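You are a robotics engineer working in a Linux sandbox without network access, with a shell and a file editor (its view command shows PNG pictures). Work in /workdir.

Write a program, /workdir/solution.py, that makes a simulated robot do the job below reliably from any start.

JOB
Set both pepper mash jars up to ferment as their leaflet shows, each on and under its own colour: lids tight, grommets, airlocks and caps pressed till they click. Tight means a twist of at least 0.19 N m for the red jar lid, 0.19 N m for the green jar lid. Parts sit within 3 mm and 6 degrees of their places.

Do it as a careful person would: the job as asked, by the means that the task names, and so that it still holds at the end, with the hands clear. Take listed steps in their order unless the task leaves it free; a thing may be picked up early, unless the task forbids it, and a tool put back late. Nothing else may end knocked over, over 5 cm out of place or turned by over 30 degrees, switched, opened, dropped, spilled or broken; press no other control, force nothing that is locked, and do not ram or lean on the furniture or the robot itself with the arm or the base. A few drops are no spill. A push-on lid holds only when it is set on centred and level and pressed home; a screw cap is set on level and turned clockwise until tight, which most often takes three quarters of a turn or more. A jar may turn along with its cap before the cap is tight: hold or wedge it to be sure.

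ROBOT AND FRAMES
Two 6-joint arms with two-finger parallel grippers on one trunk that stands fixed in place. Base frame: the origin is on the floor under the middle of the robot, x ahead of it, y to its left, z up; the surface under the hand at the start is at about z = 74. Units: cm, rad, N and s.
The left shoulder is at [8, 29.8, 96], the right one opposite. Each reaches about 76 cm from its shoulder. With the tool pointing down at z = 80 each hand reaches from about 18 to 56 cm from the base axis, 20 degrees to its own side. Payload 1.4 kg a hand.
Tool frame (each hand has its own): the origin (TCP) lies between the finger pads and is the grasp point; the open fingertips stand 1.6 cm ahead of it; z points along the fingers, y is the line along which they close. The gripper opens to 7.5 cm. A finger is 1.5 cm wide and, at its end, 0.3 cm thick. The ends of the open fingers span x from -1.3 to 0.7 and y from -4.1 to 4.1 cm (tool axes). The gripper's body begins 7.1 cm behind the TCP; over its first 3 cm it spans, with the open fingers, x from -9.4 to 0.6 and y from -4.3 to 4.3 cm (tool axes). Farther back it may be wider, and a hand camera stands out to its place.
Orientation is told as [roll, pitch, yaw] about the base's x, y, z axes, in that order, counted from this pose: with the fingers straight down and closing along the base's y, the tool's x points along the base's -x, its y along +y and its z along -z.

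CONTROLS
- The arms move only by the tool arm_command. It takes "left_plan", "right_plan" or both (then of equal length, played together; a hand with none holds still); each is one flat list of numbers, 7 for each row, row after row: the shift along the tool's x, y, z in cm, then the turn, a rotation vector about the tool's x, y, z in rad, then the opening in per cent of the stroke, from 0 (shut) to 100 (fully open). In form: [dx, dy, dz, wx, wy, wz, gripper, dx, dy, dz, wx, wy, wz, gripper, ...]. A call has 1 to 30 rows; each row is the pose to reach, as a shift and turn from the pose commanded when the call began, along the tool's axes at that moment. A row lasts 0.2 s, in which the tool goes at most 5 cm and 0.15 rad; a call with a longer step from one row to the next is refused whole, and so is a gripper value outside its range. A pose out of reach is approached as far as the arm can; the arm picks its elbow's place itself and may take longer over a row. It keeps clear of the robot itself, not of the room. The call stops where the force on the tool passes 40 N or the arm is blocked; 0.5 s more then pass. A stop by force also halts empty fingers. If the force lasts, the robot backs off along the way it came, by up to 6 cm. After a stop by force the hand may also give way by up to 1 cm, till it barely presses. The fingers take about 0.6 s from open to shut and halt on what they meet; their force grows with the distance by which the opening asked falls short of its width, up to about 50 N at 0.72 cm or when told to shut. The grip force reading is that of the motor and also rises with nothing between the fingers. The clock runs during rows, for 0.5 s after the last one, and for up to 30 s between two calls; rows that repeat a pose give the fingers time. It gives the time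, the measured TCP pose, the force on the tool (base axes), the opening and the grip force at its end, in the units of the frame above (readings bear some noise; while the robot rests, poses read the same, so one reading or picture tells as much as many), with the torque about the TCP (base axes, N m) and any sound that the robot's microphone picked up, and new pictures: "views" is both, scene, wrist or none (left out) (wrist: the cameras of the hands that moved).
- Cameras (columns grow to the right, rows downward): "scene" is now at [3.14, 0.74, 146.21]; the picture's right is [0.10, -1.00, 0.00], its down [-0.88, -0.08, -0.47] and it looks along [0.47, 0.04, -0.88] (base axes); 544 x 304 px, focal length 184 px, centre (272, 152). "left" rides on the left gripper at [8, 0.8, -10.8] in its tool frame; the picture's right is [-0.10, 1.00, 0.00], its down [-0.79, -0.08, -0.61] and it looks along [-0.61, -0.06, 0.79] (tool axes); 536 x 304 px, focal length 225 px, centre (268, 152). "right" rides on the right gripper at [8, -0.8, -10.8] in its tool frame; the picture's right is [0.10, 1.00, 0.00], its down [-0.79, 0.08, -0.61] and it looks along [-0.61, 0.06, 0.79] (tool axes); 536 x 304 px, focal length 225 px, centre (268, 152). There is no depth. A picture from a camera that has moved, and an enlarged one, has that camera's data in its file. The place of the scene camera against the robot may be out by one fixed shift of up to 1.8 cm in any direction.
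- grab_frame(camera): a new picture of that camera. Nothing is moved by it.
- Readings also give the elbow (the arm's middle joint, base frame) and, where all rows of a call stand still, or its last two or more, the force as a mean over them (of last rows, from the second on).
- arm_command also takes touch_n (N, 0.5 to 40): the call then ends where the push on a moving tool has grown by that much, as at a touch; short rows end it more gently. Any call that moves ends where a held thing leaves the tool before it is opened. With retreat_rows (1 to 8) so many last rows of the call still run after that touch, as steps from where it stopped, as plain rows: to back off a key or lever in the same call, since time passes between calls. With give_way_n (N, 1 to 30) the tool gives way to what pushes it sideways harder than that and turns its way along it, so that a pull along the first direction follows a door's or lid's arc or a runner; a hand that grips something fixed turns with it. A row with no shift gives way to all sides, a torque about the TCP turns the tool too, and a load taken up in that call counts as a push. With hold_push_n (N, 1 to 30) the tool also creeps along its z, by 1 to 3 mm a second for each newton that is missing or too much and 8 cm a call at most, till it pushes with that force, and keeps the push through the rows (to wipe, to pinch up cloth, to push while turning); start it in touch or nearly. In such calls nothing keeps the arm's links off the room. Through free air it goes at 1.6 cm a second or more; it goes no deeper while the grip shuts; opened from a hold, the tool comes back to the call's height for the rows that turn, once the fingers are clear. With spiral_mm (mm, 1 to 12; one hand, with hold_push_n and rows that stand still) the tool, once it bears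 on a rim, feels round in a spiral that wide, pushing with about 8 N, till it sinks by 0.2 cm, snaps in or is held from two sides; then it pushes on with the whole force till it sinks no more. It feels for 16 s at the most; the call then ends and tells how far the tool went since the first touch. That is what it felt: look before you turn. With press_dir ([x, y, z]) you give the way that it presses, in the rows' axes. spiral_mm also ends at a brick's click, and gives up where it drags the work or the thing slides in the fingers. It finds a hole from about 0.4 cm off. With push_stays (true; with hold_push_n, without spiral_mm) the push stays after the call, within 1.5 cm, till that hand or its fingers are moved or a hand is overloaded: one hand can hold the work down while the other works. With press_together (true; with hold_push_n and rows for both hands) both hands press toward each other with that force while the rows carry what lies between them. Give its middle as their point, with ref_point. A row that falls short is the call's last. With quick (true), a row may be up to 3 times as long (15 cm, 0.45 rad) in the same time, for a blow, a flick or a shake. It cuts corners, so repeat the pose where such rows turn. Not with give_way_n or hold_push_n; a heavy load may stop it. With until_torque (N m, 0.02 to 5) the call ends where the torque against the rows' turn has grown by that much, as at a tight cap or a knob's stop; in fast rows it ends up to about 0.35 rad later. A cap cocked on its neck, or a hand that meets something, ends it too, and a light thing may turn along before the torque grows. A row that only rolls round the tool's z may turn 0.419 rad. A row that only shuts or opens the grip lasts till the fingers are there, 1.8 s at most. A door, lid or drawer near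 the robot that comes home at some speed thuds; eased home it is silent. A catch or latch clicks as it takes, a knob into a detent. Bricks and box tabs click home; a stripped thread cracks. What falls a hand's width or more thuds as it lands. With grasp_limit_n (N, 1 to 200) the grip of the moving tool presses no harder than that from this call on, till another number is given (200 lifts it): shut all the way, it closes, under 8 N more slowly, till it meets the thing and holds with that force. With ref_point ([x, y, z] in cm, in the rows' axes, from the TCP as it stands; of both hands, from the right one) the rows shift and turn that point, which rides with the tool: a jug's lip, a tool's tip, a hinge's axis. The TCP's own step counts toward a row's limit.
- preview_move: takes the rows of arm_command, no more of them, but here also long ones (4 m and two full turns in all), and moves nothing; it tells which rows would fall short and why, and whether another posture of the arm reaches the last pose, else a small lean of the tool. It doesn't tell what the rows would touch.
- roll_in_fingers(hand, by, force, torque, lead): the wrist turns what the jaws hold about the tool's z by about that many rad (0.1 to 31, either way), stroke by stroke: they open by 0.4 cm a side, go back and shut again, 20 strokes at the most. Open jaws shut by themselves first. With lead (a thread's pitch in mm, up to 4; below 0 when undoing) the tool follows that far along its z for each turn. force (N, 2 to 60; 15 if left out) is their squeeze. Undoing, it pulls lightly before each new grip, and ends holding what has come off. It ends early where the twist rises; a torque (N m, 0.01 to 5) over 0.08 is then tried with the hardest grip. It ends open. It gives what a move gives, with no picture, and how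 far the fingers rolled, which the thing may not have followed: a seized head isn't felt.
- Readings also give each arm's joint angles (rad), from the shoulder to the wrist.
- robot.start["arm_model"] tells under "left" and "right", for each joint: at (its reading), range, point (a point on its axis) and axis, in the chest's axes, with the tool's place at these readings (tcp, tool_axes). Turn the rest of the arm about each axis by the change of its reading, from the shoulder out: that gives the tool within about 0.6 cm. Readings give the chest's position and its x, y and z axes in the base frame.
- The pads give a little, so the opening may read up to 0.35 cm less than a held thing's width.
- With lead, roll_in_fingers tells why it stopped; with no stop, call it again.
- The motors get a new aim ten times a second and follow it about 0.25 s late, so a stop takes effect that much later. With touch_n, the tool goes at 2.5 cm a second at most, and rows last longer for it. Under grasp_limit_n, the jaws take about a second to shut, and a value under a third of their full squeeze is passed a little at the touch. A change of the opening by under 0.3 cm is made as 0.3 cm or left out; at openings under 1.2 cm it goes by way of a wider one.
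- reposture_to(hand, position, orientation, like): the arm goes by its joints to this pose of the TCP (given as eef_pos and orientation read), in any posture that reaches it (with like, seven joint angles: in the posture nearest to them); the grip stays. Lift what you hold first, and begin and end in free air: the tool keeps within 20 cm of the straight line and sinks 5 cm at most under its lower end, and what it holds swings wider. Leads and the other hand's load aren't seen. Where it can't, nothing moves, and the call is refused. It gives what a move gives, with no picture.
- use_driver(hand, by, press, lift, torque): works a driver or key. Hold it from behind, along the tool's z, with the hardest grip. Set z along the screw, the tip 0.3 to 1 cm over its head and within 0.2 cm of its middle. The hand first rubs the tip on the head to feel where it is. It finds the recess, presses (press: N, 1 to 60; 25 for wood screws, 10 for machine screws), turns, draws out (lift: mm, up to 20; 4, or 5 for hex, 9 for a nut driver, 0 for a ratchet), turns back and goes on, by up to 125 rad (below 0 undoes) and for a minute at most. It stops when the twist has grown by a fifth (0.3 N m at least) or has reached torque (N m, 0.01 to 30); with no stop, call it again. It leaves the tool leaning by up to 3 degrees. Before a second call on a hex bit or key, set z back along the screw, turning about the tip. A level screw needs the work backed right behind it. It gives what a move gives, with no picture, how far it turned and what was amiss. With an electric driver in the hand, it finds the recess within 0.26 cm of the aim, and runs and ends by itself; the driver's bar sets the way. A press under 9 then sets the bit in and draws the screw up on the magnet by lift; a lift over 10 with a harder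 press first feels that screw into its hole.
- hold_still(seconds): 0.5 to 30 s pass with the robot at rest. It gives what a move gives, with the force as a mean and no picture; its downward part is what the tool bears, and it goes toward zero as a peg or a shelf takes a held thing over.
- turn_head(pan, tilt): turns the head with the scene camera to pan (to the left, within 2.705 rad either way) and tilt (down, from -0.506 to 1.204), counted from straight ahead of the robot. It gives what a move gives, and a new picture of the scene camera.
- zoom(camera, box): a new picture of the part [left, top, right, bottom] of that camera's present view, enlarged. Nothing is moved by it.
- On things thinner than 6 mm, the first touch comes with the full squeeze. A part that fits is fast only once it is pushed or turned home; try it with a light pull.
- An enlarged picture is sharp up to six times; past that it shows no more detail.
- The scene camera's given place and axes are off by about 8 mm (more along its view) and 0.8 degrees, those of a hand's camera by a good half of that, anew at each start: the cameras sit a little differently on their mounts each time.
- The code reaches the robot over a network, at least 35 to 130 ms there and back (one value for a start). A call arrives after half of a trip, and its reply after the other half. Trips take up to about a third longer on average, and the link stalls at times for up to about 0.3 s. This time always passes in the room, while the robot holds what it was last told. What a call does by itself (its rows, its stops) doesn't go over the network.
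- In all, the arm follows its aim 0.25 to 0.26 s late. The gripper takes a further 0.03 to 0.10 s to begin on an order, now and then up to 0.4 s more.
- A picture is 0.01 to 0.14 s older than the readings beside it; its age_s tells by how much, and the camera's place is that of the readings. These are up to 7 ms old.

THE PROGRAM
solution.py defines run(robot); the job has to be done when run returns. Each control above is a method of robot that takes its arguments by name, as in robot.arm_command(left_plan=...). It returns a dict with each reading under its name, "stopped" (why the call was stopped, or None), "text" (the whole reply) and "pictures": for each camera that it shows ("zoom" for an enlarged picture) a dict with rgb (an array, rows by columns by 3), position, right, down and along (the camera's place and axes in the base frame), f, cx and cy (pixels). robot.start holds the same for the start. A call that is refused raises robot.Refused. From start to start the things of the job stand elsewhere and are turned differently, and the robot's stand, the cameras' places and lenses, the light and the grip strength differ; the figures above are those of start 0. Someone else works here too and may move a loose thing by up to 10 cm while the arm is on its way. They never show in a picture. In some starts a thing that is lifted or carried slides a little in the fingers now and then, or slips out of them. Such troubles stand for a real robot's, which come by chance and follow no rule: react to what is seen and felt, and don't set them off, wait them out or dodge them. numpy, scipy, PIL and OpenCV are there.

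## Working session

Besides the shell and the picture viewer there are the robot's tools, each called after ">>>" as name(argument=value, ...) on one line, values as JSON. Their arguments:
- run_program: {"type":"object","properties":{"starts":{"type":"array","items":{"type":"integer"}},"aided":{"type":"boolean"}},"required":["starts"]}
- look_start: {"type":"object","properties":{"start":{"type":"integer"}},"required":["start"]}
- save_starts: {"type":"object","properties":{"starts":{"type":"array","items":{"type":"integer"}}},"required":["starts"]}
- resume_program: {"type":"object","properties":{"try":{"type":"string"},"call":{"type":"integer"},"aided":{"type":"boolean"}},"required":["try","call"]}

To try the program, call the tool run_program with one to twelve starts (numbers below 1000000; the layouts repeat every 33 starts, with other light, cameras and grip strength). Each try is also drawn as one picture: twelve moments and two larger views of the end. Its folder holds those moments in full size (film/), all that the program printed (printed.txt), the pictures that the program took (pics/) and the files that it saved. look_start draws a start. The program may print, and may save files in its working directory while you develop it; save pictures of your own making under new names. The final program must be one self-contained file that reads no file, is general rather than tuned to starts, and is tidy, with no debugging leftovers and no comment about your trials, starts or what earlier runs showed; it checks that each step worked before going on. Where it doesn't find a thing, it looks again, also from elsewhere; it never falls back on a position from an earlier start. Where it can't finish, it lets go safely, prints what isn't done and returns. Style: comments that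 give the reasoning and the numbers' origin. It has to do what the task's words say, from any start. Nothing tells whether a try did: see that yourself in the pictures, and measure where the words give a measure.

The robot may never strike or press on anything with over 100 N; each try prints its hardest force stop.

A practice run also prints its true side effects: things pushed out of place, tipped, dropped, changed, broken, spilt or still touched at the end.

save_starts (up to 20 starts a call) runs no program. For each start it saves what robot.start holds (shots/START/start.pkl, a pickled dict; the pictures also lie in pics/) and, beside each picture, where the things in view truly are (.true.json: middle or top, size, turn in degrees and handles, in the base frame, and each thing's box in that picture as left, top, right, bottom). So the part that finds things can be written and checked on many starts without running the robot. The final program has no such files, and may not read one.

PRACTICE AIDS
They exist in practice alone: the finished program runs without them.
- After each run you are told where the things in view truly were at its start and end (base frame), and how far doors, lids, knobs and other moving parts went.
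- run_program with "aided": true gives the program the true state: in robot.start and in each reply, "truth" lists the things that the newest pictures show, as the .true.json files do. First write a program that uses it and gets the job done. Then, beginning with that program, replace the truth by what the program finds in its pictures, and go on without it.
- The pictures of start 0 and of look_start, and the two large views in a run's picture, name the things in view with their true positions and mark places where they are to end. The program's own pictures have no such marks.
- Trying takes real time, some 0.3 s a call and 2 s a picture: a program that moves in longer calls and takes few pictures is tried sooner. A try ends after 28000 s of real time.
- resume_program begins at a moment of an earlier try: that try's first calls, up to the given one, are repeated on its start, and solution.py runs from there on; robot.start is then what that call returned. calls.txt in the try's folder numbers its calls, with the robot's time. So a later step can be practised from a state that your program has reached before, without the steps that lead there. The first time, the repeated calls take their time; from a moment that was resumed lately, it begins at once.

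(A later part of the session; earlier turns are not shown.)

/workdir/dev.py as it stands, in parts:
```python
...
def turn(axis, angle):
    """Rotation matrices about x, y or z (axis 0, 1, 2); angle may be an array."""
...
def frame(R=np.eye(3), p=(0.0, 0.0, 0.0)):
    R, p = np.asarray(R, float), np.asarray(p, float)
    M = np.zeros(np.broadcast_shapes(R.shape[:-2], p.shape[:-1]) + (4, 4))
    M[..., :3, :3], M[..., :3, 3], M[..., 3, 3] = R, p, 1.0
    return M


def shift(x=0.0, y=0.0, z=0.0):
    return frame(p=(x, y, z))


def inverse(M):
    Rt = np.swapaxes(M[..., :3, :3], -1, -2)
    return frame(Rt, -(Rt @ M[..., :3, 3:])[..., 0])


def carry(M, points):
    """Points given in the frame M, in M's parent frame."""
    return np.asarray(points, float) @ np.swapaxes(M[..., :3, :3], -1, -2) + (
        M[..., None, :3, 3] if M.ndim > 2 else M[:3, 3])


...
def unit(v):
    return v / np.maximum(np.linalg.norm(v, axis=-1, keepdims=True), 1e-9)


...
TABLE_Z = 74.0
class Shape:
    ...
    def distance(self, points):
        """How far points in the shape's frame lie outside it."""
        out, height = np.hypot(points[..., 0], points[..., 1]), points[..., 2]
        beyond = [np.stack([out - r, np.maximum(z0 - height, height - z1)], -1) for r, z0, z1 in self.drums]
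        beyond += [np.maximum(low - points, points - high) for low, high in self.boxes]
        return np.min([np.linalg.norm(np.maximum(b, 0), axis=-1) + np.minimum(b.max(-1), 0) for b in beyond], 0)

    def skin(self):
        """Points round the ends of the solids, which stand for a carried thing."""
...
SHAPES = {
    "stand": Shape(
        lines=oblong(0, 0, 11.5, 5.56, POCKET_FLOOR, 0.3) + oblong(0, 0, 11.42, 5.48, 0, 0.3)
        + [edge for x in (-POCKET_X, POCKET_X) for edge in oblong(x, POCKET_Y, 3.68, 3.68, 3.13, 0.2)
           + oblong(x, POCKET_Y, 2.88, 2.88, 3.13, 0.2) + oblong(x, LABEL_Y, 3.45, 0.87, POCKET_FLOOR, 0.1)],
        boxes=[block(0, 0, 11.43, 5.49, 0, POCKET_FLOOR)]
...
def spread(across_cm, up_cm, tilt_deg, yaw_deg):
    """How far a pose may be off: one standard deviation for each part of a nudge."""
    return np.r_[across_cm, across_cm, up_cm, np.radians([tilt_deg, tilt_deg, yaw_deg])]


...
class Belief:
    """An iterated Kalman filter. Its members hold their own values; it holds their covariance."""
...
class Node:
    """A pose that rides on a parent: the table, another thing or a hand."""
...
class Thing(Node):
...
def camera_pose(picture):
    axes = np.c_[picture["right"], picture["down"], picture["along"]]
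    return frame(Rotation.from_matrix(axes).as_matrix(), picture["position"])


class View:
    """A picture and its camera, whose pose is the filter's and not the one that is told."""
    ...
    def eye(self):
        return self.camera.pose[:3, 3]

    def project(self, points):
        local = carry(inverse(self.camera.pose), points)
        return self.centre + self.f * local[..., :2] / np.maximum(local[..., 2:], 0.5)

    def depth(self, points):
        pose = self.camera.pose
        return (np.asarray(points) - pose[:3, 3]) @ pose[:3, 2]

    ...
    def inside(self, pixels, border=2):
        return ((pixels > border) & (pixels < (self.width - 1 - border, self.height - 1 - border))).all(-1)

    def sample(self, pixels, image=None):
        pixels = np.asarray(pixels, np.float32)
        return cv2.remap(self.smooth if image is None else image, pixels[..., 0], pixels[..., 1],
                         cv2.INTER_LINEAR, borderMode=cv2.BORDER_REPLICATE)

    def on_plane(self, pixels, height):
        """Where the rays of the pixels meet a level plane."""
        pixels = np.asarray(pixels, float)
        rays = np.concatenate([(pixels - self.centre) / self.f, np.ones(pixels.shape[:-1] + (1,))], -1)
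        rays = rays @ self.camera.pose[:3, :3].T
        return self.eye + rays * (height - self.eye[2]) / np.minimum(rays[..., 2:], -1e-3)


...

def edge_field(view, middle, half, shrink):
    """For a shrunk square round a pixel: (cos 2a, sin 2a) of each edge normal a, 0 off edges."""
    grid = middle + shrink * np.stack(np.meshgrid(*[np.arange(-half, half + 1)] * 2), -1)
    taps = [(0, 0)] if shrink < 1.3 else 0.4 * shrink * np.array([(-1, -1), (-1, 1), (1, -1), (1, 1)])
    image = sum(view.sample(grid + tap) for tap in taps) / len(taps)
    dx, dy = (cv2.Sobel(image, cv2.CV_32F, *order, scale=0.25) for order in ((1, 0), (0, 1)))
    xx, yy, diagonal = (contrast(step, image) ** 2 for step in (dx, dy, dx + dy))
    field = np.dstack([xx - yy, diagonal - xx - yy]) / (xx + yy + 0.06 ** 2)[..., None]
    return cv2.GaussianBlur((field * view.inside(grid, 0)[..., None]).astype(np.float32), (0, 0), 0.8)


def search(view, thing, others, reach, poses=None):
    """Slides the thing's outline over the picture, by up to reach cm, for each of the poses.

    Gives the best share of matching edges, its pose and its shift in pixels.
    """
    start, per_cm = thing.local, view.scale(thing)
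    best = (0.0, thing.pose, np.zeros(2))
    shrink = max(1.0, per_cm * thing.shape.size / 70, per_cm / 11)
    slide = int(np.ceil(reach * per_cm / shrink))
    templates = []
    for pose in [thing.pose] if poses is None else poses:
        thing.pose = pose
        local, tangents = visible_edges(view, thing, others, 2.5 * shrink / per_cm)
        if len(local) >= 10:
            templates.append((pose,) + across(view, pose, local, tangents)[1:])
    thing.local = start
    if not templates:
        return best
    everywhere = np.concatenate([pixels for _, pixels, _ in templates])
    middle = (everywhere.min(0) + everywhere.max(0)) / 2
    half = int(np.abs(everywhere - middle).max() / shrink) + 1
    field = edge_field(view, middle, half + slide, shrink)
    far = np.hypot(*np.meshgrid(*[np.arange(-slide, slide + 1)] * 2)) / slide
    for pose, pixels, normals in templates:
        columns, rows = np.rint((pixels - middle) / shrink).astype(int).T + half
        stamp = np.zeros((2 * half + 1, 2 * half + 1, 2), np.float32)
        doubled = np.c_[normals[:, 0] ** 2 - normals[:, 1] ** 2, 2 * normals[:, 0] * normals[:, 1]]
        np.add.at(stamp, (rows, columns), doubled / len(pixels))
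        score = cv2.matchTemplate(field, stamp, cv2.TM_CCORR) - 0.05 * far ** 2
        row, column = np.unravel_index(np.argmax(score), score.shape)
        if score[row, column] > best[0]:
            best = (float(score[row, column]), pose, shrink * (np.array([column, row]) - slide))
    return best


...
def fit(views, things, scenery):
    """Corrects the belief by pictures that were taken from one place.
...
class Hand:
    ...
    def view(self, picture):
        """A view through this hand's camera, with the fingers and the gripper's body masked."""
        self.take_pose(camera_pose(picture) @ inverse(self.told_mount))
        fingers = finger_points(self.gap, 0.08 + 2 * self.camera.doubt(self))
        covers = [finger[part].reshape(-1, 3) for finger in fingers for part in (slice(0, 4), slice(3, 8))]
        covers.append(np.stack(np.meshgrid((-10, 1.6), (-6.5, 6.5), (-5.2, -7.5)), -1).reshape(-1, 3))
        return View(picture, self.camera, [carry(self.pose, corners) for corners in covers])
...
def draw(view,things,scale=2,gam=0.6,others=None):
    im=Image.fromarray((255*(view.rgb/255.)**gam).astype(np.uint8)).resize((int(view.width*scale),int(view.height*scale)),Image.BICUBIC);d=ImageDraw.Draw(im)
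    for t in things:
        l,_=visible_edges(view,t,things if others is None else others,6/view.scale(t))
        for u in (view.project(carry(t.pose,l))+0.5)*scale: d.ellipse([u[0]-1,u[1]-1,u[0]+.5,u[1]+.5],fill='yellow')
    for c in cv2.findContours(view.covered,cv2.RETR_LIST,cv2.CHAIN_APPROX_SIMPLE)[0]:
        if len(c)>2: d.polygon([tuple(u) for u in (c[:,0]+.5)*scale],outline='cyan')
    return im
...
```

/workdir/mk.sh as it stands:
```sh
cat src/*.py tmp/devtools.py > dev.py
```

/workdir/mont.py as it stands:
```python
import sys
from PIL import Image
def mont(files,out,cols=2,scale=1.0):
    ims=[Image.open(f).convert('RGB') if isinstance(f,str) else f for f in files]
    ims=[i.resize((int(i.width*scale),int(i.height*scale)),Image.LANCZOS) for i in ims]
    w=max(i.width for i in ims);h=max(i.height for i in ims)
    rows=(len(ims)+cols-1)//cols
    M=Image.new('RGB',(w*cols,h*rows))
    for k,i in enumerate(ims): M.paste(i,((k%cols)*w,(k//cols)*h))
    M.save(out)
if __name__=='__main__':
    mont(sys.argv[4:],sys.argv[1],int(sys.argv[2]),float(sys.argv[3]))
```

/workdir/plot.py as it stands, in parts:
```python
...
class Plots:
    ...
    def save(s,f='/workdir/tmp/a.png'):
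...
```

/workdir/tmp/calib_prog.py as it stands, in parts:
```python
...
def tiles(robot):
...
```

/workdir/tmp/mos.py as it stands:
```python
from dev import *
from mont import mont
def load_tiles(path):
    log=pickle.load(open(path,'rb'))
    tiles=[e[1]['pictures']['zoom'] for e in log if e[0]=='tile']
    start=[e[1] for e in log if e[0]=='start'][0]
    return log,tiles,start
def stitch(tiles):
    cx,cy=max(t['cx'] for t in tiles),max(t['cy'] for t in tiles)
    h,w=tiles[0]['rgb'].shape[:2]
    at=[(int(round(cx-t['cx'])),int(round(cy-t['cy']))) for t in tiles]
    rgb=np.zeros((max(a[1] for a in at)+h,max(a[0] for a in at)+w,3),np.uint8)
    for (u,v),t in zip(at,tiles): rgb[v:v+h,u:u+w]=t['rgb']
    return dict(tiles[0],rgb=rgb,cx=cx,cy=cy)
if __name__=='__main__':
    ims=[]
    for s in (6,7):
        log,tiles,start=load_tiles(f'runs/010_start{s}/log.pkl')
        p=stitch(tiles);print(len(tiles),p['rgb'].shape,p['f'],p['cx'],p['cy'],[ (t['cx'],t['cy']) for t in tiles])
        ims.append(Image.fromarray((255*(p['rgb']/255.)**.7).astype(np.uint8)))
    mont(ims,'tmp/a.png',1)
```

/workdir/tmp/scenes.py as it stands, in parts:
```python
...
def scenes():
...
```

```bash
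cd /workdir && python3 - <<'E'
s=open('src/e_vision.py').read()
s=s.replace('''def search(view, thing, others, reach, poses=None):
    """Slides the thing's outline over the picture, by up to reach cm, for each of the poses.

    Gives the best share of matching edges, its pose and its shift in pixels.
    """''','''def search(view, thing, others, reach, poses=None, likeness=None):
    """Slides the thing's outline over the picture, by up to reach cm, for each of the poses.

    Gives the best share of matching edges, its pose and its shift in pixels. With a map of
    how well each pixel's colour suits the thing, the colour within the outline counts too.
    """''')
s=s.replace('''    field = edge_field(view, middle, half + slide, shrink)
''','''    grid = middle + shrink * np.stack(np.meshgrid(*[np.arange(-half - slide, half + slide + 1)] * 2), -1)
    field = edge_field(view, grid, shrink)
''')
s=s.replace('''        score = cv2.matchTemplate(field, stamp, cv2.TM_CCORR) - 0.05 * far ** 2
''','''        score = cv2.matchTemplate(field, stamp, cv2.TM_CCORR) - 0.05 * far ** 2
        if likeness is not None:
            inner = cv2.fillConvexPoly(np.zeros(stamp.shape[:2], np.float32), cv2.convexHull(np.c_[columns, rows]), 1)
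            fill = cv2.matchTemplate(view.sample(grid, likeness), inner / inner.sum(), cv2.TM_CCORR)
            score *= np.clip(fill / 0.5, 0, 1)
''')
s=s.replace('''def edge_field(view, middle, half, shrink):
    """For a shrunk square round a pixel: (cos 2a, sin 2a) of each edge normal a, 0 off edges."""
    grid = middle + shrink * np.stack(np.meshgrid(*[np.arange(-half, half + 1)] * 2), -1)
''','''def edge_field(view, grid, shrink):
    """For a grid of pixels, shrink apart: (cos 2a, sin 2a) of each edge normal a, 0 off edges."""
''')
open('src/e_vision.py','w').write(s)
E
cat > src/f_survey.py <<'E'


# ---------------------------------------------------------------------------
# Finding the table and the things on it
# ---------------------------------------------------------------------------

# Tints as log(red / green) and log(blue / green) less those of the bare table, which takes out
# the light and the camera's cast, and how far a pixel may differ. Measured in scene pictures.
TINTS = {
    "leaflet": (0.13, -0.13, 0.07), "stand": (0.42, -0.5, 0.15), "rack": (0.38, -0.5, 0.13),
    "weight": (-0.01, -0.11, 0.05), "bell": (0.1, -0.08, 0.05),
    "red jar": (0.56, -0.13, 0.24), "green jar": (-0.05, -0.42, 0.2),
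    "red airlock": (0.9, -0.21, 0.35), "green airlock": (-0.38, -0.52, 0.27),
    "red": (1.25, -0.22, 0.25), "green": (-0.64, -0.72, 0.18),
}
FOUND = 0.3  # the least score of a search that knew nothing of the thing's place


def stitch(tiles):
    """One picture from enlarged parts of one view."""
    cx, cy = max(tile["cx"] for tile in tiles), max(tile["cy"] for tile in tiles)
    corners = np.rint([(cy - tile["cy"], cx - tile["cx"]) for tile in tiles]).astype(int)
    height, width = tiles[0]["rgb"].shape[:2]
    rgb = np.zeros((*(corners.max(0) + (height, width)), 3), np.uint8)
    for (top, left), tile in zip(corners, tiles):
        rgb[top:top + height, left:left + width] = tile["rgb"]
    return dict(tiles[0], rgb=rgb, cx=cx, cy=cy)


def level_grid(low, high, step):
    return np.stack(np.meshgrid(np.arange(low[0], high[0], step), np.arange(low[1], high[1], step),
                                [TABLE_Z], indexing="ij"), -1)[:, :, 0]


def tints(view, low, high):
    """Each pixel's tint against the table, which fills most of the rectangle."""
    logs = np.log(view.smooth + 4)
    tint = logs[..., [0, 2]] - logs[..., [1, 1]]
    pixels = view.project(level_grid(low, high, 0.5))
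    shown = view.inside(pixels) & (view.sample(pixels, view.covered) == 0)
    return tint - np.median(view.sample(pixels, tint)[shown], 0) if shown.any() else tint


def table_extent(view):
    """The low and the high corner of the table top: the patch of one tint ahead of the robot."""
    grid = level_grid((10, -60), (115, 75), 0.25)
    pixels = view.project(grid)
    tint = view.sample(pixels, tints(view, (35, -15), (62, 35)))
    alike = (tint[..., 1] - tint[..., 0] > -0.11) & view.inside(pixels) & (np.abs(tint) < 0.2).all(-1)
    alike = cv2.morphologyEx(alike.astype(np.uint8), cv2.MORPH_OPEN, np.ones((5, 5)))
    _, labels, sizes, _ = cv2.connectedComponentsWithStats(alike)
    top = labels == 1 + np.argmax(sizes[1:, cv2.CC_STAT_AREA])
    rows, columns = (np.flatnonzero(top.sum(axis) > 12) for axis in (1, 0))
    return grid[rows[0], columns[0], :2], grid[rows[-1], columns[-1], :2]


def silhouette(view, thing, grow=0):
    mask = np.zeros((view.height, view.width), np.uint8)
    if view.depth(thing.middle) > thing.shape.size:
        pixels = np.clip(view.project(carry(thing.pose, thing.shape.skin())), -20000, 20000)
        cv2.fillConvexPoly(mask, cv2.convexHull(pixels.astype(np.int32)), 1)
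    return cv2.dilate(mask, np.ones((2 * grow + 1, 2 * grow + 1))) > 0


def resting_poses(kind):
    """The ways in which a thing stands or lies at the start, its middle over the origin."""
    shape = SHAPES[kind]
    yaws = {"stand": np.arange(0, 360, 3), "leaflet": np.arange(-30, 31, 1.5), "rack": np.arange(0, 90, 10),
            "jar": np.arange(0, 90, 7.5), "airlock": np.arange(0, 360, 10)}.get(kind, [0])
    tilt = {"leaflet": np.radians(30), "airlock": np.pi / 2}.get(kind, 0.0)
    poses = frame(turn(2, np.radians(yaws)) @ turn(1, tilt))
    poses[:, :3, 3] = -poses[:, :3, :3] @ shape.middle
    poses[:, 2, 3] = TABLE_Z - carry(poses[0, :3, :3] @ np.eye(3, 4), shape.skin())[:, 2].min()
    return poses


def locate(view, tint, extent, thing, known, poses):
    """Looks all over the table for the thing. Gives the score and the pose of the best find."""
    *wanted, tolerance = TINTS.get(thing.name) or TINTS[thing.colour or thing.kind]
    likeness = np.exp(-0.5 * ((tint - np.float32(wanted)) ** 2).sum(-1) / tolerance ** 2) * (view.covered == 0)
    height = carry(poses[0], thing.pivot)[2]
    grid = level_grid(extent[0] - 1, extent[1] + 1, 0.25)
    grid[..., 2] = height
    pixels = view.project(grid)
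    free = likeness.copy()
    for other in known:
        free[silhouette(view, other, 2)] *= 0.5 if other.kind == "jar" and thing.kind != "airlock" else 0.0
    patches = view.sample(pixels, free) * view.inside(pixels) * (view.depth(grid) > 3)
    radius = 0.45 * thing.shape.size / 0.25
    peaks = cv2.GaussianBlur(patches, (0, 0), radius) - 0.5 * cv2.GaussianBlur(patches, (0, 0), 2 * radius)
    best, start = (0.0, None), thing.local
    for _ in range(1 if thing.shape.size > 10 else 6):
        row, column = np.unravel_index(np.argmax(peaks), peaks.shape)
        if peaks[row, column] < 0.04:
            break
        cv2.circle(peaks, (int(column), int(row)), int(2 * radius), 0, -1)
        placed = shift(*grid[row, column, :2]) @ poses
        thing.pose = placed[0]
        score, pose, slide = search(view, thing, known, min(0.9 * thing.shape.size, 9.0), placed, likeness)
        middle = carry(pose, thing.pivot)
        thing.pose = frame(p=view.on_plane(view.project(middle) + slide, height) - middle) @ pose
        core = carry(thing.pose, thing.pivot + 0.5 * (thing.shape.skin() - thing.pivot))
        if score > best[0] and all(other.shape.distance(carry(inverse(other.pose), core)).min() > 0 for other in known):
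            best = (score, thing.pose)
    thing.local = start
    return best
E
sed -i 's/carry(poses\[0, :3, :3\] @ np.eye(3, 4), shape.skin())\[:, 2\].min()/(shape.skin() @ poses[0, 2, :3]).min()/' src/f_survey.py
sed -i '/^def stitch/,/return dict(tiles/d' tmp/mos.py; sh mk.sh
cat > tmp/sv.py <<'E'
from dev import *
from mont import mont
ims=[]
L=[('leaflet',None),('stand',None)]+[(k,c) for k in ('jar','lid') for c in ('red','green')]+[('rack',None)]*2+[(k,c) for k in ('airlock','cap','grommet') for c in ('red','green')]+[('weight',None)]*2+[('bell',None)]*2
for name,p,T in pickle.load(open('tmp/scenes.pkl','rb')):
    t0=time.time();B=Belief();table=Node(B,None,np.eye(4),np.zeros(6));cam=Node(B,None,camera_pose(p),spread(.01,.8,.7,.01));v=View(p,cam)
    ext=table_extent(v);tint=tints(v,*ext);known=[];o=[]
    for k,c in L:
        t=Thing(table,k,c,np.eye(4),spread(.4,.02,.1,4) if k!='leaflet' else spread(1,.1,1,2));sc,P=locate(v,tint,ext,t,known,resting_poses(k))
        if P is not None and sc>.2: t.pose=P;known.append(t)
        d=min([np.linalg.norm(t.middle-carry(Q,t.pivot)) for kk,cc,Q in T if (kk,cc)==(k,c)]+[99])
        o.append('%s%s %d%s'%((c or ' ')[0],k[:3],100*sc,'' if d<2.2 else ' !!%.0f'%d))
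    m=fit([v],known,known)
    print(name,'%.0fs'%(time.time()-t0),ext[1]-ext[0],','.join(o),'low',[(t.name,round(x,2)) for t,x in m.items() if x<.55])
    ims.append(draw(v,known,.6))
mont(ims[:6],'tmp/a.png',2);mont(ims[6:],'tmp/b.png',2)
E
./py tmp/sv.py
```

```text
010_start6 8s [63.  73.5]  lea 19 !!96, sta 82,rjar 58,gjar 43 !!2,rlid 92,glid 91, rac 88, rac 86,rair 60,gair 50,rcap 91,gcap 87,rgro 88,ggro 81, wei 75, wei 74, bel 35 !!44, bel 22 !!47 low [('red airlock', 0.51), ('bell', 0.44)]
010_start7 7s [63.   74.25]  lea 28 !!99, sta 81,rjar 52,gjar 61,rlid 93,glid 88, rac 87, rac 84,rair 44,gair 55,rcap 89,gcap 84,rgro 84,ggro 88, wei 75, wei 68, bel 26 !!22, bel 24 !!32 low [('leaflet', 0.39), ('red airlock', 0.54), ('bell', 0.38), ('bell', 0.46)]
010_start8 7s [63.25 73.25]  lea 15 !!99, sta 82,rjar 51,gjar 40,rlid 89,glid 88, rac 84, rac 77,rair 56,gair 58,rcap 83,gcap 81,rgro 79,ggro 87, wei 74, wei 72, bel 24 !!34, bel 22 !!37 low [('bell', 0.35), ('bell', 0.38)]
010_start9 6s [64.25 74.  ]  lea 33 !!99, sta 80,rjar 55,gjar 50,rlid 90,glid 87, rac 85 !!2, rac 79,rair 57,gair 39 !!3,rcap 87,gcap 83,rgro 85,ggro 87, wei 72, wei 71, bel 28 !!38, bel 23 !!33 low [('leaflet', 0.39), ('bell', 0.24), ('bell', 0.37)]
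010_start11 6s [63.25 73.  ]  lea 33 !!99, sta 82,rjar 58,gjar 62,rlid 92,glid 89, rac 81, rac 68,rair 66 !!3,gair 54,rcap 88,gcap 84,rgro 90,ggro 85, wei 74, wei 68, bel 72, bel 24 !!44 low [('leaflet', 0.41)]
010_start13 6s [63.75 73.5 ]  lea 17 !!99, sta 83,rjar 55,gjar 48,rlid 56,glid 89, rac 84, rac 82,rair 45,gair 49,rcap 88,gcap 84,rgro 88,ggro 87, wei 70, wei 62, bel 20 !!28, bel 19 !!88 low [('bell', 0.34)]
005_start0 6s [62.75 74.  ]  lea 20 !!25, sta 84,rjar 61,gjar 38,rlid 92,glid 90, rac 85, rac 83,rair 43,gair 61,rcap 89,gcap 82,rgro 88,ggro 83, wei 70, wei 8 !!84, bel 26 !!8, bel 25 !!8 low [('leaflet', 0.0), ('bell', 0.39), ('bell', 0.33)]
005_start1 7s [65.  74.5]  lea 30 !!51, sta 83,rjar 16 !!96,gjar 49,rlid 93,glid 83, rac 84, rac 81,rair 63,gair 55,rcap 82,gcap 76,rgro 86,ggro 85, wei 72, wei 67, bel 22 !!29, bel 19 !!81 low [('leaflet', 0.34), ('bell', 0.37)]
005_start2 6s [63.   73.75]  lea 29 !!58, sta 83,rjar 41,gjar 45,rlid 92,glid 89, rac 83, rac 82,rair 33 !!69,gair 62,rcap 87,gcap 87,rgro 86,ggro 87, wei 69, wei 62, bel 23 !!17, bel 22 !!8 low [('leaflet', 0.4), ('red jar', 0.5), ('red airlock', 0.5), ('bell', 0.52), ('bell', 0.42)]
005_start3 6s [64.25 74.25]  lea 17 !!99, sta 82,rjar 49 !!2,gjar 61,rlid 78,glid 90, rac 83, rac 80,rair 54,gair 50,rcap 88,gcap 85,rgro 87,ggro 85, wei 68, wei 53, bel 72, bel 69 low []
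005_start4 7s [64.25 74.25]  lea 28 !!57, sta 82,rjar 52 !!3,gjar 40,rlid 89 !!2,glid 89, rac 86, rac 82 !!3,rair 51 !!3,gair 39 !!2,rcap 82 !!2,gcap 83,rgro 87,ggro 87, wei 73, wei 70 !!2, bel 20 !!32, bel 17 !!84 low [('leaflet', 0.39), ('red jar', 0.5), ('bell', 0.39)]
005_start5 5s [62.5 73. ]  lea 20 !!42, sta 85,rjar 52,gjar 55,rlid 91,glid 90, rac 84, rac 83,rair 56,gair 44,rcap 92,gcap 87,rgro 90,ggro 87, wei 72, wei 63, bel 20 !!38, bel 20 !!37 low [('leaflet', 0.29), ('bell', 0.25), ('bell', 0.37)]
```

```bash
cd /workdir && python3 - <<'E'
s=open('src/f_survey.py').read()
a=s.index('def locate(')
s=s[:a]+'''def seeds(patches, grid, thing):
    """Places for the thing's middle, from a map of how well the table's colours suit it."""
    if thing.kind == "leaflet":
        # It has the tint of the walls, so it is told by the two corners of its foot.
        white = cv2.morphologyEx((patches > 0.3).astype(np.uint8), cv2.MORPH_CLOSE, np.ones((5, 5)))
        white = cv2.morphologyEx(white[12:-12, 12:-12], cv2.MORPH_OPEN, np.ones((3, 21)))
        _, labels, sizes, _ = cv2.connectedComponentsWithStats(white)
        if len(sizes) > 1:
            points = grid[12:-12, 12:-12][labels == 1 + np.argmax(sizes[1:, cv2.CC_STAT_AREA]), :2]
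            a, b = (points[np.argmin(points @ (1, s * 0.5))] for s in (1, -1))
            yield (a + b) / 2 + 7.9 * unit(b - a)[::-1] * (1, -1)
        return
    radius = 0.45 * thing.shape.size / 0.25
    peaks = cv2.GaussianBlur(patches, (0, 0), radius) - 0.7 * cv2.GaussianBlur(patches, (0, 0), 2 * radius)
    for _ in range(1 if thing.kind == "stand" else 7):
        row, column = np.unravel_index(np.argmax(peaks), peaks.shape)
        if peaks[row, column] > 0.03:
            cv2.circle(peaks, (int(column), int(row)), int(2 * radius), 0, -1)
            yield grid[row, column, :2]


def locate(view, tint, extent, thing, known, poses):
    """Looks all over the table for the thing. Gives the score and the pose of the best find."""
    *wanted, tolerance = TINTS.get(thing.name) or TINTS[thing.colour or thing.kind]
    likeness = np.exp(-0.5 * ((tint - np.float32(wanted)) ** 2).sum(-1) / tolerance ** 2) * (view.covered == 0)
    free = likeness.copy()
    for other in known:
        free[silhouette(view, other, 2)] *= 0.5 if other.kind == "jar" and thing.kind != "airlock" else 0.0
    height = carry(poses[0], thing.pivot)[2]
    grid = level_grid(extent[0] - 1, extent[1] + 1, 0.25)
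    if thing.kind != "leaflet":
        grid[..., 2] = height
    pixels = view.project(grid)
    best, start = (0.0, None), thing.local
    for seed in seeds(view.sample(pixels, free) * view.inside(pixels) * (view.depth(grid) > 3), grid, thing):
        placed = shift(*seed) @ poses
        thing.pose = placed[0]
        score, pose, slide = search(view, thing, known, min(0.9 * thing.shape.size, 7.0), placed, likeness)
        middle = carry(pose, thing.pivot)
        thing.pose = frame(p=view.on_plane(view.project(middle) + slide, height) - middle) @ pose
        core = carry(thing.pose, thing.pivot + 0.5 * (thing.shape.skin() - thing.pivot))
        if score > best[0] and all(other.shape.distance(carry(inverse(other.pose), core)).min() > 0 for other in known):
            best = (score, thing.pose)
    thing.local = start
    return best
'''
open('src/f_survey.py','w').write(s)
E
sh mk.sh; sed -i "s/'' if d<2.2 else/'' if d<3.2 or d==99 else/" tmp/sv.py; ./py tmp/sv.py
```

```text
010_start6 7s [63.  73.5]  lea 81, sta 82,rjar 57,gjar 45,rlid 92,glid 91, rac 88, rac 86,rair 60,gair 50,rcap 91,gcap 87,rgro 88,ggro 81, wei 75, wei 74, bel 75, bel 14 !!85 low [('red airlock', 0.51)]
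010_start7 7s [63.   74.25]  lea 81, sta 81,rjar 52,gjar 62,rlid 93,glid 88, rac 87, rac 84,rair 45,gair 55,rcap 89,gcap 84,rgro 84,ggro 88, wei 75, wei 68, bel 78, bel 71 low []
010_start8 7s [63.25 73.25]  lea 78, sta 82,rjar 51,gjar 40,rlid 89,glid 88, rac 84, rac 77,rair 57,gair 58,rcap 83,gcap 81,rgro 79,ggro 87, wei 74, wei 72, bel 70, bel 18 !!89 low []
010_start9 6s [64.25 74.  ]  lea 38, sta 80,rjar 55,gjar 50,rlid 90,glid 87, rac 85, rac 79,rair 57,gair 39,rcap 87,gcap 83,rgro 85,ggro 87, wei 72, wei 71, bel 74, bel 72 low [('leaflet', 0.29)]
010_start11 6s [63.25 73.  ]  lea 80, sta 83,rjar 58,gjar 62,rlid 92,glid 89, rac 81, rac 70,rair 66,gair 53,rcap 88,gcap 84,rgro 90,ggro 85, wei 74, wei 68, bel 72, bel 71 low []
010_start13 7s [63.75 73.5 ]  lea 77, sta 84,rjar 55,gjar 48,rlid 77,glid 89, rac 84, rac 82,rair 45,gair 49,rcap 88,gcap 84,rgro 88,ggro 87, wei 70, wei 62, bel 76, bel 67 low []
005_start0 6s [62.75 74.  ]  lea 76, sta 84,rjar 61,gjar 38,rlid 92,glid 90, rac 85, rac 83,rair 43,gair 60,rcap 89,gcap 82,rgro 88,ggro 83, wei 70, wei 5 !!84, bel 73, bel 17 !!88 low []
005_start1 7s [65.  74.5]  lea 83, sta 83,rjar 8 !!96,gjar 49,rlid 93,glid 83, rac 84, rac 81,rair 63,gair 55,rcap 82,gcap 76,rgro 86,ggro 85, wei 72, wei 67, bel 78, bel 74 low []
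005_start2 7s [63.   73.75]  lea 81, sta 83,rjar 41,gjar 44,rlid 92,glid 89, rac 83, rac 82,rair 22 !!18,gair 62,rcap 19 !!90,gcap 87,rgro 86,ggro 87, wei 69, wei 62, bel 71, bel 4 !!97 low [('red airlock', 0.3)]
005_start3 7s [64.25 74.25]  lea 56, sta 81,rjar 47,gjar 61,rlid 78,glid 90, rac 83, rac 80,rair 54,gair 53,rcap 88,gcap 85,rgro 87,ggro 85, wei 68, wei 53, bel 72, bel 69 low []
005_start4 7s [64.25 74.25]  lea 77, sta 82,rjar 52,gjar 40,rlid 89,glid 89, rac 86, rac 82,rair 51,gair 39,rcap 82,gcap 83,rgro 87,ggro 87, wei 73, wei 70, bel 72, bel 69 low [('red jar', 0.5)]
005_start5 6s [62.5 73. ]  lea 84, sta 85,rjar 52,gjar 55,rlid 91,glid 90, rac 84, rac 83,rair 56,gair 44,rcap 92,gcap 87,rgro 90,ggro 87, wei 72, wei 63, bel 76, bel 69 low []
```

```bash
cd /workdir && sed -i "s/^mont(ims\[:6\].*/mont([ims[i] for i in (0,2,3,7,8,9)],'tmp\/a.png',2)/" tmp/sv.py && ./py tmp/sv.py >/dev/null
```

```text
(no output)
```

View /workdir/tmp/a.png

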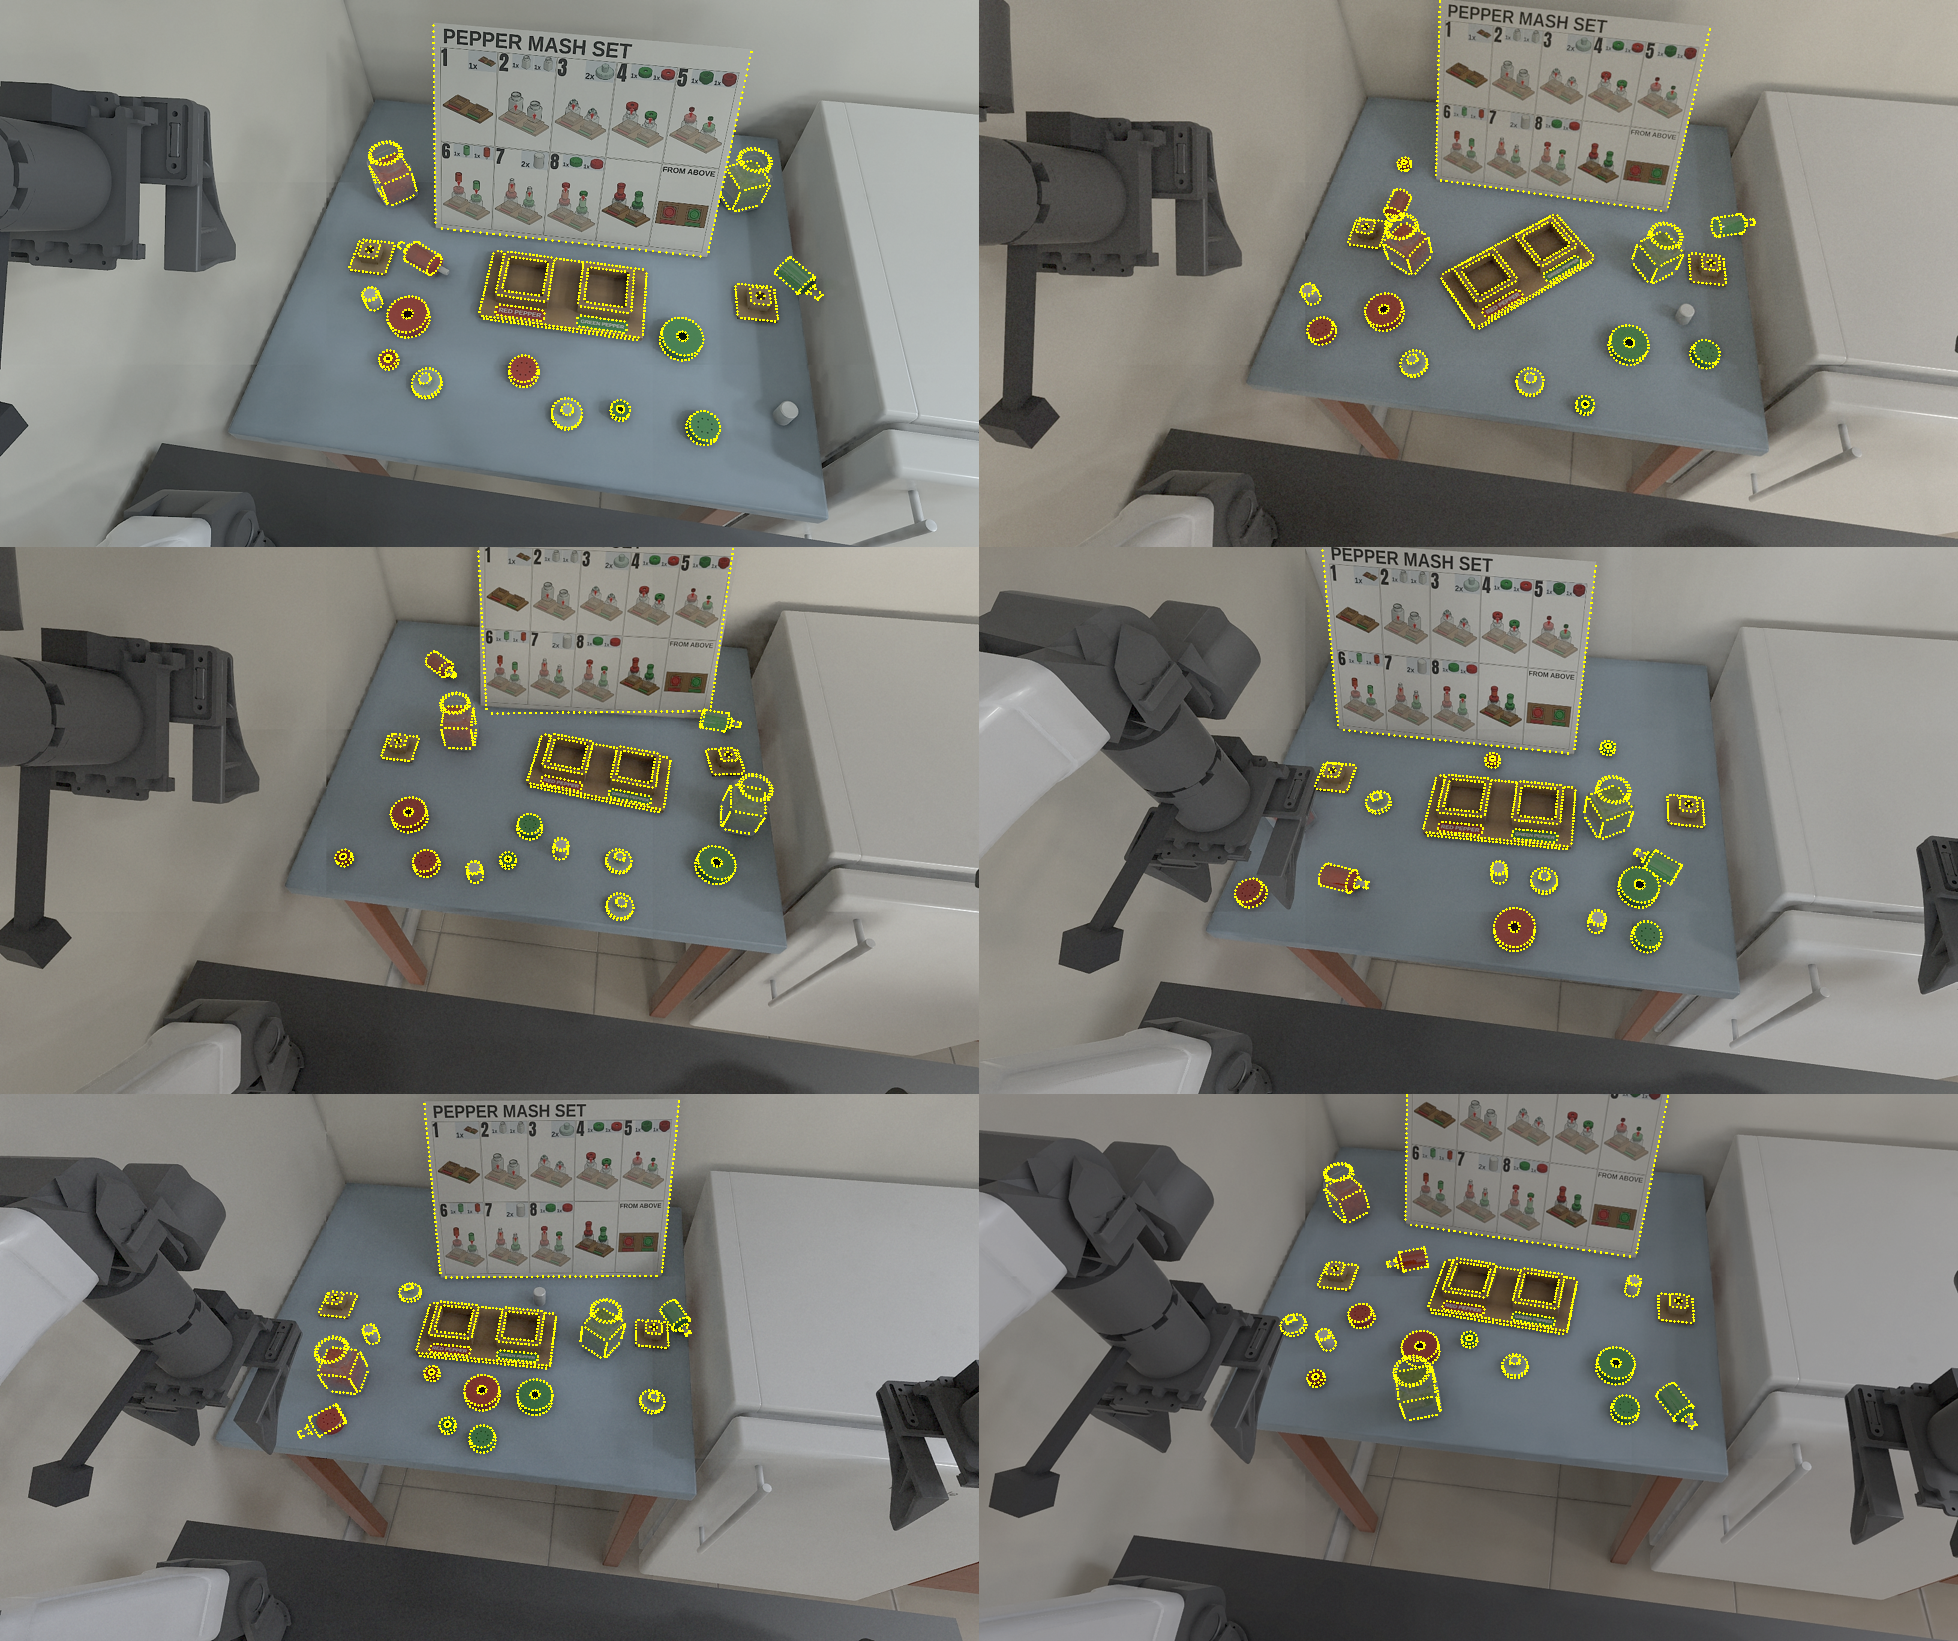

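```bash
cd /workdir && python3 - <<'E'
s=open('src/f_survey.py').read()
s=s.replace('''    peaks = cv2.GaussianBlur(patches, (0, 0), radius) - 0.7 * cv2.GaussianBlur(patches, (0, 0), 2 * radius)
    for _ in range(1 if thing.kind == "stand" else 7):
        row, column = np.unravel_index(np.argmax(peaks), peaks.shape)
        if peaks[row, column] > 0.03:
            cv2.circle(peaks, (int(column), int(row)), int(2 * radius), 0, -1)
            yield grid[row, column, :2]
''','''    blurred = cv2.GaussianBlur(patches, (0, 0), radius)
    # Strips of wall along the table's edges run on, while the patch of a thing ends.
    peaks = blurred - np.maximum(*(cv2.morphologyEx(blurred, cv2.MORPH_OPEN, np.ones(size)) for size in ((1, 121), (121, 1))))
    for _ in range(2 if thing.kind == "stand" else 10):
        row, column = np.unravel_index(np.argmax(peaks), peaks.shape)
        if peaks[row, column] > 0.05:
            cv2.circle(peaks, (int(column), int(row)), int(2 * radius), 0, -1)
            yield grid[row, column, :2]
''')
open('src/f_survey.py','w').write(s)
s=open('src/e_vision.py').read()
s=s.replace('fill / 0.5','fill / 0.35')
open('src/e_vision.py','w').write(s)
E
sh mk.sh; sed -i "s/^L=.*/L=[('leaflet',None),('stand',None)]+[('rack',None)]*2+[(k,c) for k in ('lid','cap','jar','grommet','airlock') for c in ('red','green')]+[('weight',None)]*2+[('bell',None)]*2/" tmp/sv.py; ./py tmp/sv.py
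cat > tmp/x.py <<'E'
from dev import *
from mont import mont
S=pickle.load(open('tmp/scenes.pkl','rb'));ims=[]
name,p,T=S[3];B=Belief();table=Node(B,None,np.eye(4),np.zeros(6));cam=Node(B,None,camera_pose(p),spread(.01,.8,.7,.01));v=View(p,cam)
ext=table_extent(v);tint=tints(v,*ext);t=Thing(table,'leaflet',None,np.eye(4),spread(1,.1,1,2));sc,t.pose=locate(v,tint,ext,t,[],resting_poses('leaflet'));print(sc,t.pose)
draw(v,[t],1).crop((700,0,1400,420)).resize((1400,840)).save('tmp/a.png')
E
./py tmp/x.py
```

```text
010_start6 9s [63.  73.5]  lea 81, sta 82, rac 88, rac 86,rlid 92,glid 91,rcap 91,gcap 87,rjar 58,gjar 46,rgro 88,ggro 90,rair 60,gair 50, wei 75, wei 74, bel 80, bel 75 low [('red airlock', 0.51)]
010_start7 10s [63.   74.25]  lea 81, sta 81, rac 87, rac 84,rlid 93,glid 88,rcap 89,gcap 84,rjar 52,gjar 62,rgro 84,ggro 88,rair 45,gair 55, wei 75, wei 68, bel 78, bel 71 low []
010_start8 8s [63.25 73.25]  lea 78, sta 82, rac 84, rac 77,rlid 89,glid 88,rcap 83,gcap 81,rjar 51,gjar 41,rgro 79,ggro 87,rair 67,gair 58, wei 75, wei 72, bel 75, bel 70 low []
010_start9 7s [64.25 74.  ]  lea 38, sta 80, rac 84, rac 79,rlid 90,glid 87,rcap 87,gcap 83,rjar 55,gjar 50,rgro 85,ggro 87,rair 57,gair 39, wei 72, wei 71, bel 74, bel 72 low [('leaflet', 0.35)]
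010_start11 7s [63.25 73.  ]  lea 80, sta 82, rac 81, rac 63,rlid 92,glid 89,rcap 88,gcap 84,rjar 58,gjar 61,rgro 90,ggro 85,rair 66,gair 53 !!4, wei 74, wei 68, bel 72, bel 71 low []
010_start13 8s [63.75 73.5 ]  lea 77, sta 84, rac 84, rac 82,rlid 57,glid 89,rcap 88,gcap 84,rjar 53,gjar 48,rgro 88,ggro 87,rair 45,gair 49, wei 69, wei 62, bel 67, bel 76 low []
005_start0 10s [62.75 74.  ]  lea 76, sta 85, rac 85, rac 83,rlid 92,glid 90,rcap 89,gcap 82,rjar 66,gjar 39,rgro 88,ggro 83,rair 44,gair 61, wei 70, wei 7 !!84, bel 24 !!4, bel 71 low [('bell', 0.23)]
005_start1 9s [65.  74.5]  lea 83, sta 83, rac 84, rac 81,rlid 93,glid 84,rcap 82,gcap 76,rjar 10 !!96,gjar 49,rgro 86,ggro 85,rair 63,gair 55, wei 71, wei 67, bel 18 !!81, bel 18 !!81 low []
005_start2 7s [63.   73.75]  lea 81, sta 83, rac 83, rac 82,rlid 92,glid 89,rcap 87,gcap 87,rjar 42,gjar 44,rgro 86,ggro 87,rair 24 !!67,gair 62, wei 69, wei 61, bel 71, bel 67 low [('red jar', 0.55), ('red airlock', 0.49)]
005_start3 8s [64.25 74.25]  lea 56, sta 82, rac 83, rac 80,rlid 78,glid 90,rcap 88,gcap 85,rjar 49,gjar 60,rgro 87,ggro 85,rair 55,gair 53, wei 68, wei 53, bel 72, bel 69 low [('red jar', 0.54)]
005_start4 9s [64.25 74.25]  lea 77, sta 81, rac 86, rac 82,rlid 89,glid 89,rcap 82,gcap 83,rjar 52,gjar 42,rgro 87,ggro 87,rair 51,gair 39, wei 73, wei 70, bel 72, bel 69 low [('red jar', 0.49)]
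005_start5 8s [62.5 73. ]  lea 84, sta 85, rac 84, rac 83,rlid 92,glid 90,rcap 92,gcap 87,rjar 52,gjar 56,rgro 90,ggro 87,rair 57,gair 54, wei 72, wei 63, bel 76, bel 69 low [('green airlock', 0.53)]
0.3805105213973661 [[ 0.86 -0.13  0.5  74.49]
 [ 0.11  0.99  0.07  0.47]
 [-0.5   0.    0.87 74.3 ]
 [ 0.    0.    0.    1.  ]]
```

View /workdir/tmp/a.png

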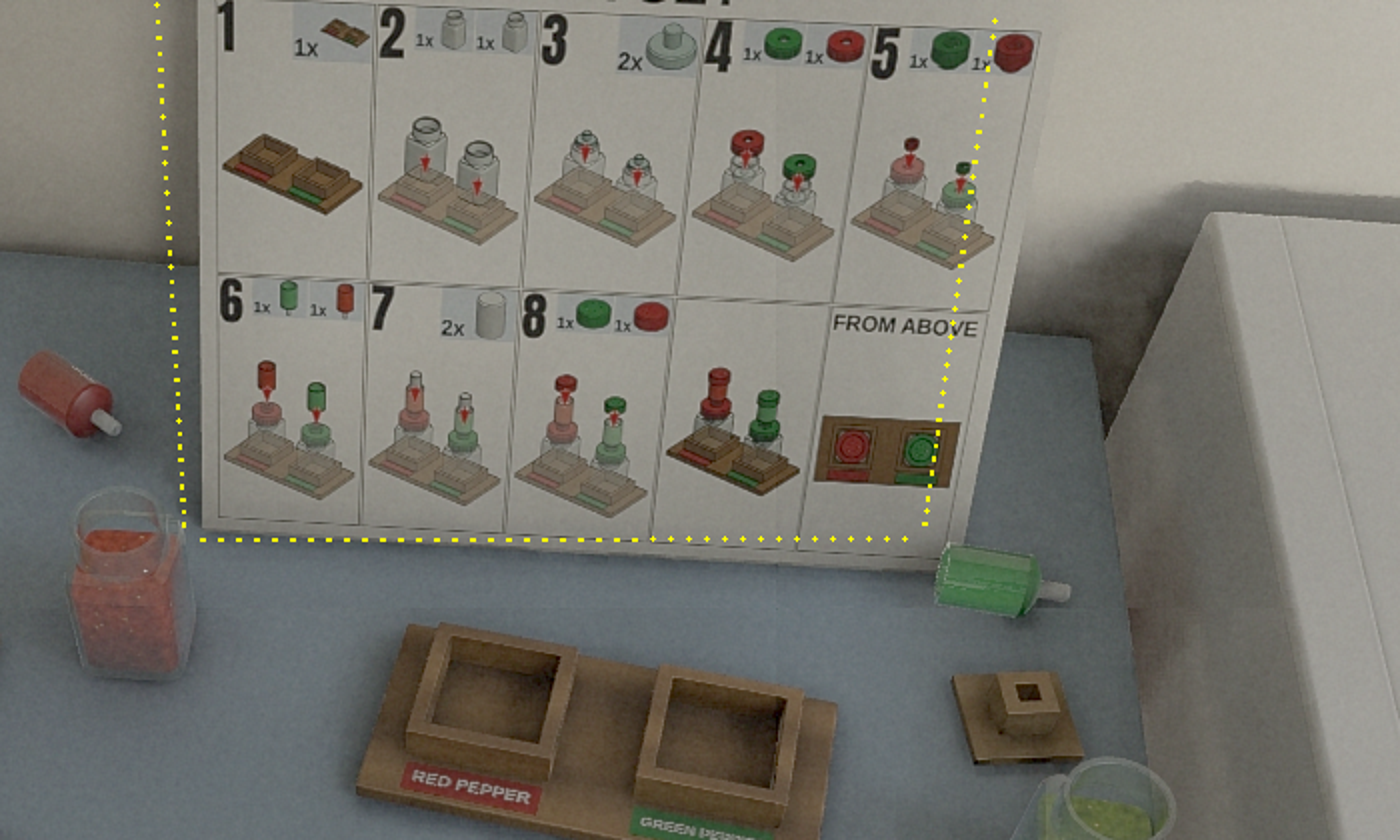

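```bash
cd /workdir && cat > tmp/x.py <<'E'
from dev import *
from mont import mont
S=pickle.load(open('tmp/scenes.pkl','rb'));ims=[]
for name,p,T in S[:6]+S[9:]:
  B=Belief();table=Node(B,None,np.eye(4),np.zeros(6));cam=Node(B,None,camera_pose(p),spread(.01,.8,.7,.01));v=View(p,cam)
  ext=table_extent(v);tint=tints(v,*ext);known=[]
  for k,c in [(k,c) for k in ('lid','cap','jar') for c in ('red','green')]:
    t=Thing(table,k,c,np.eye(4),spread(1,.1,1,2));sc,t.pose=locate(v,tint,ext,t,known,resting_poses(k));known.append(t)
  for c in ('red','green'):
    t=Thing(table,'airlock',c,np.eye(4),spread(1,.1,1,2));P=resting_poses('airlock');sc,t.pose=locate(v,tint,ext,t,known,P)
    s2,_=locate(v,tint,ext,t,known,P[P[:,:3,2]@t.pose[:3,2]<0])
    u=v.project(t.middle)*3;im=draw(v,[t],3).crop((u[0]-160,u[1]-130,u[0]+160,u[1]+130));ImageDraw.Draw(im).text((2,2),'%s %.2f %.2f'%(name,sc,s2));ims.append(im)
mont(ims,'tmp/a.png',6)
E
./py tmp/x.py
```

```text
(no output)
```

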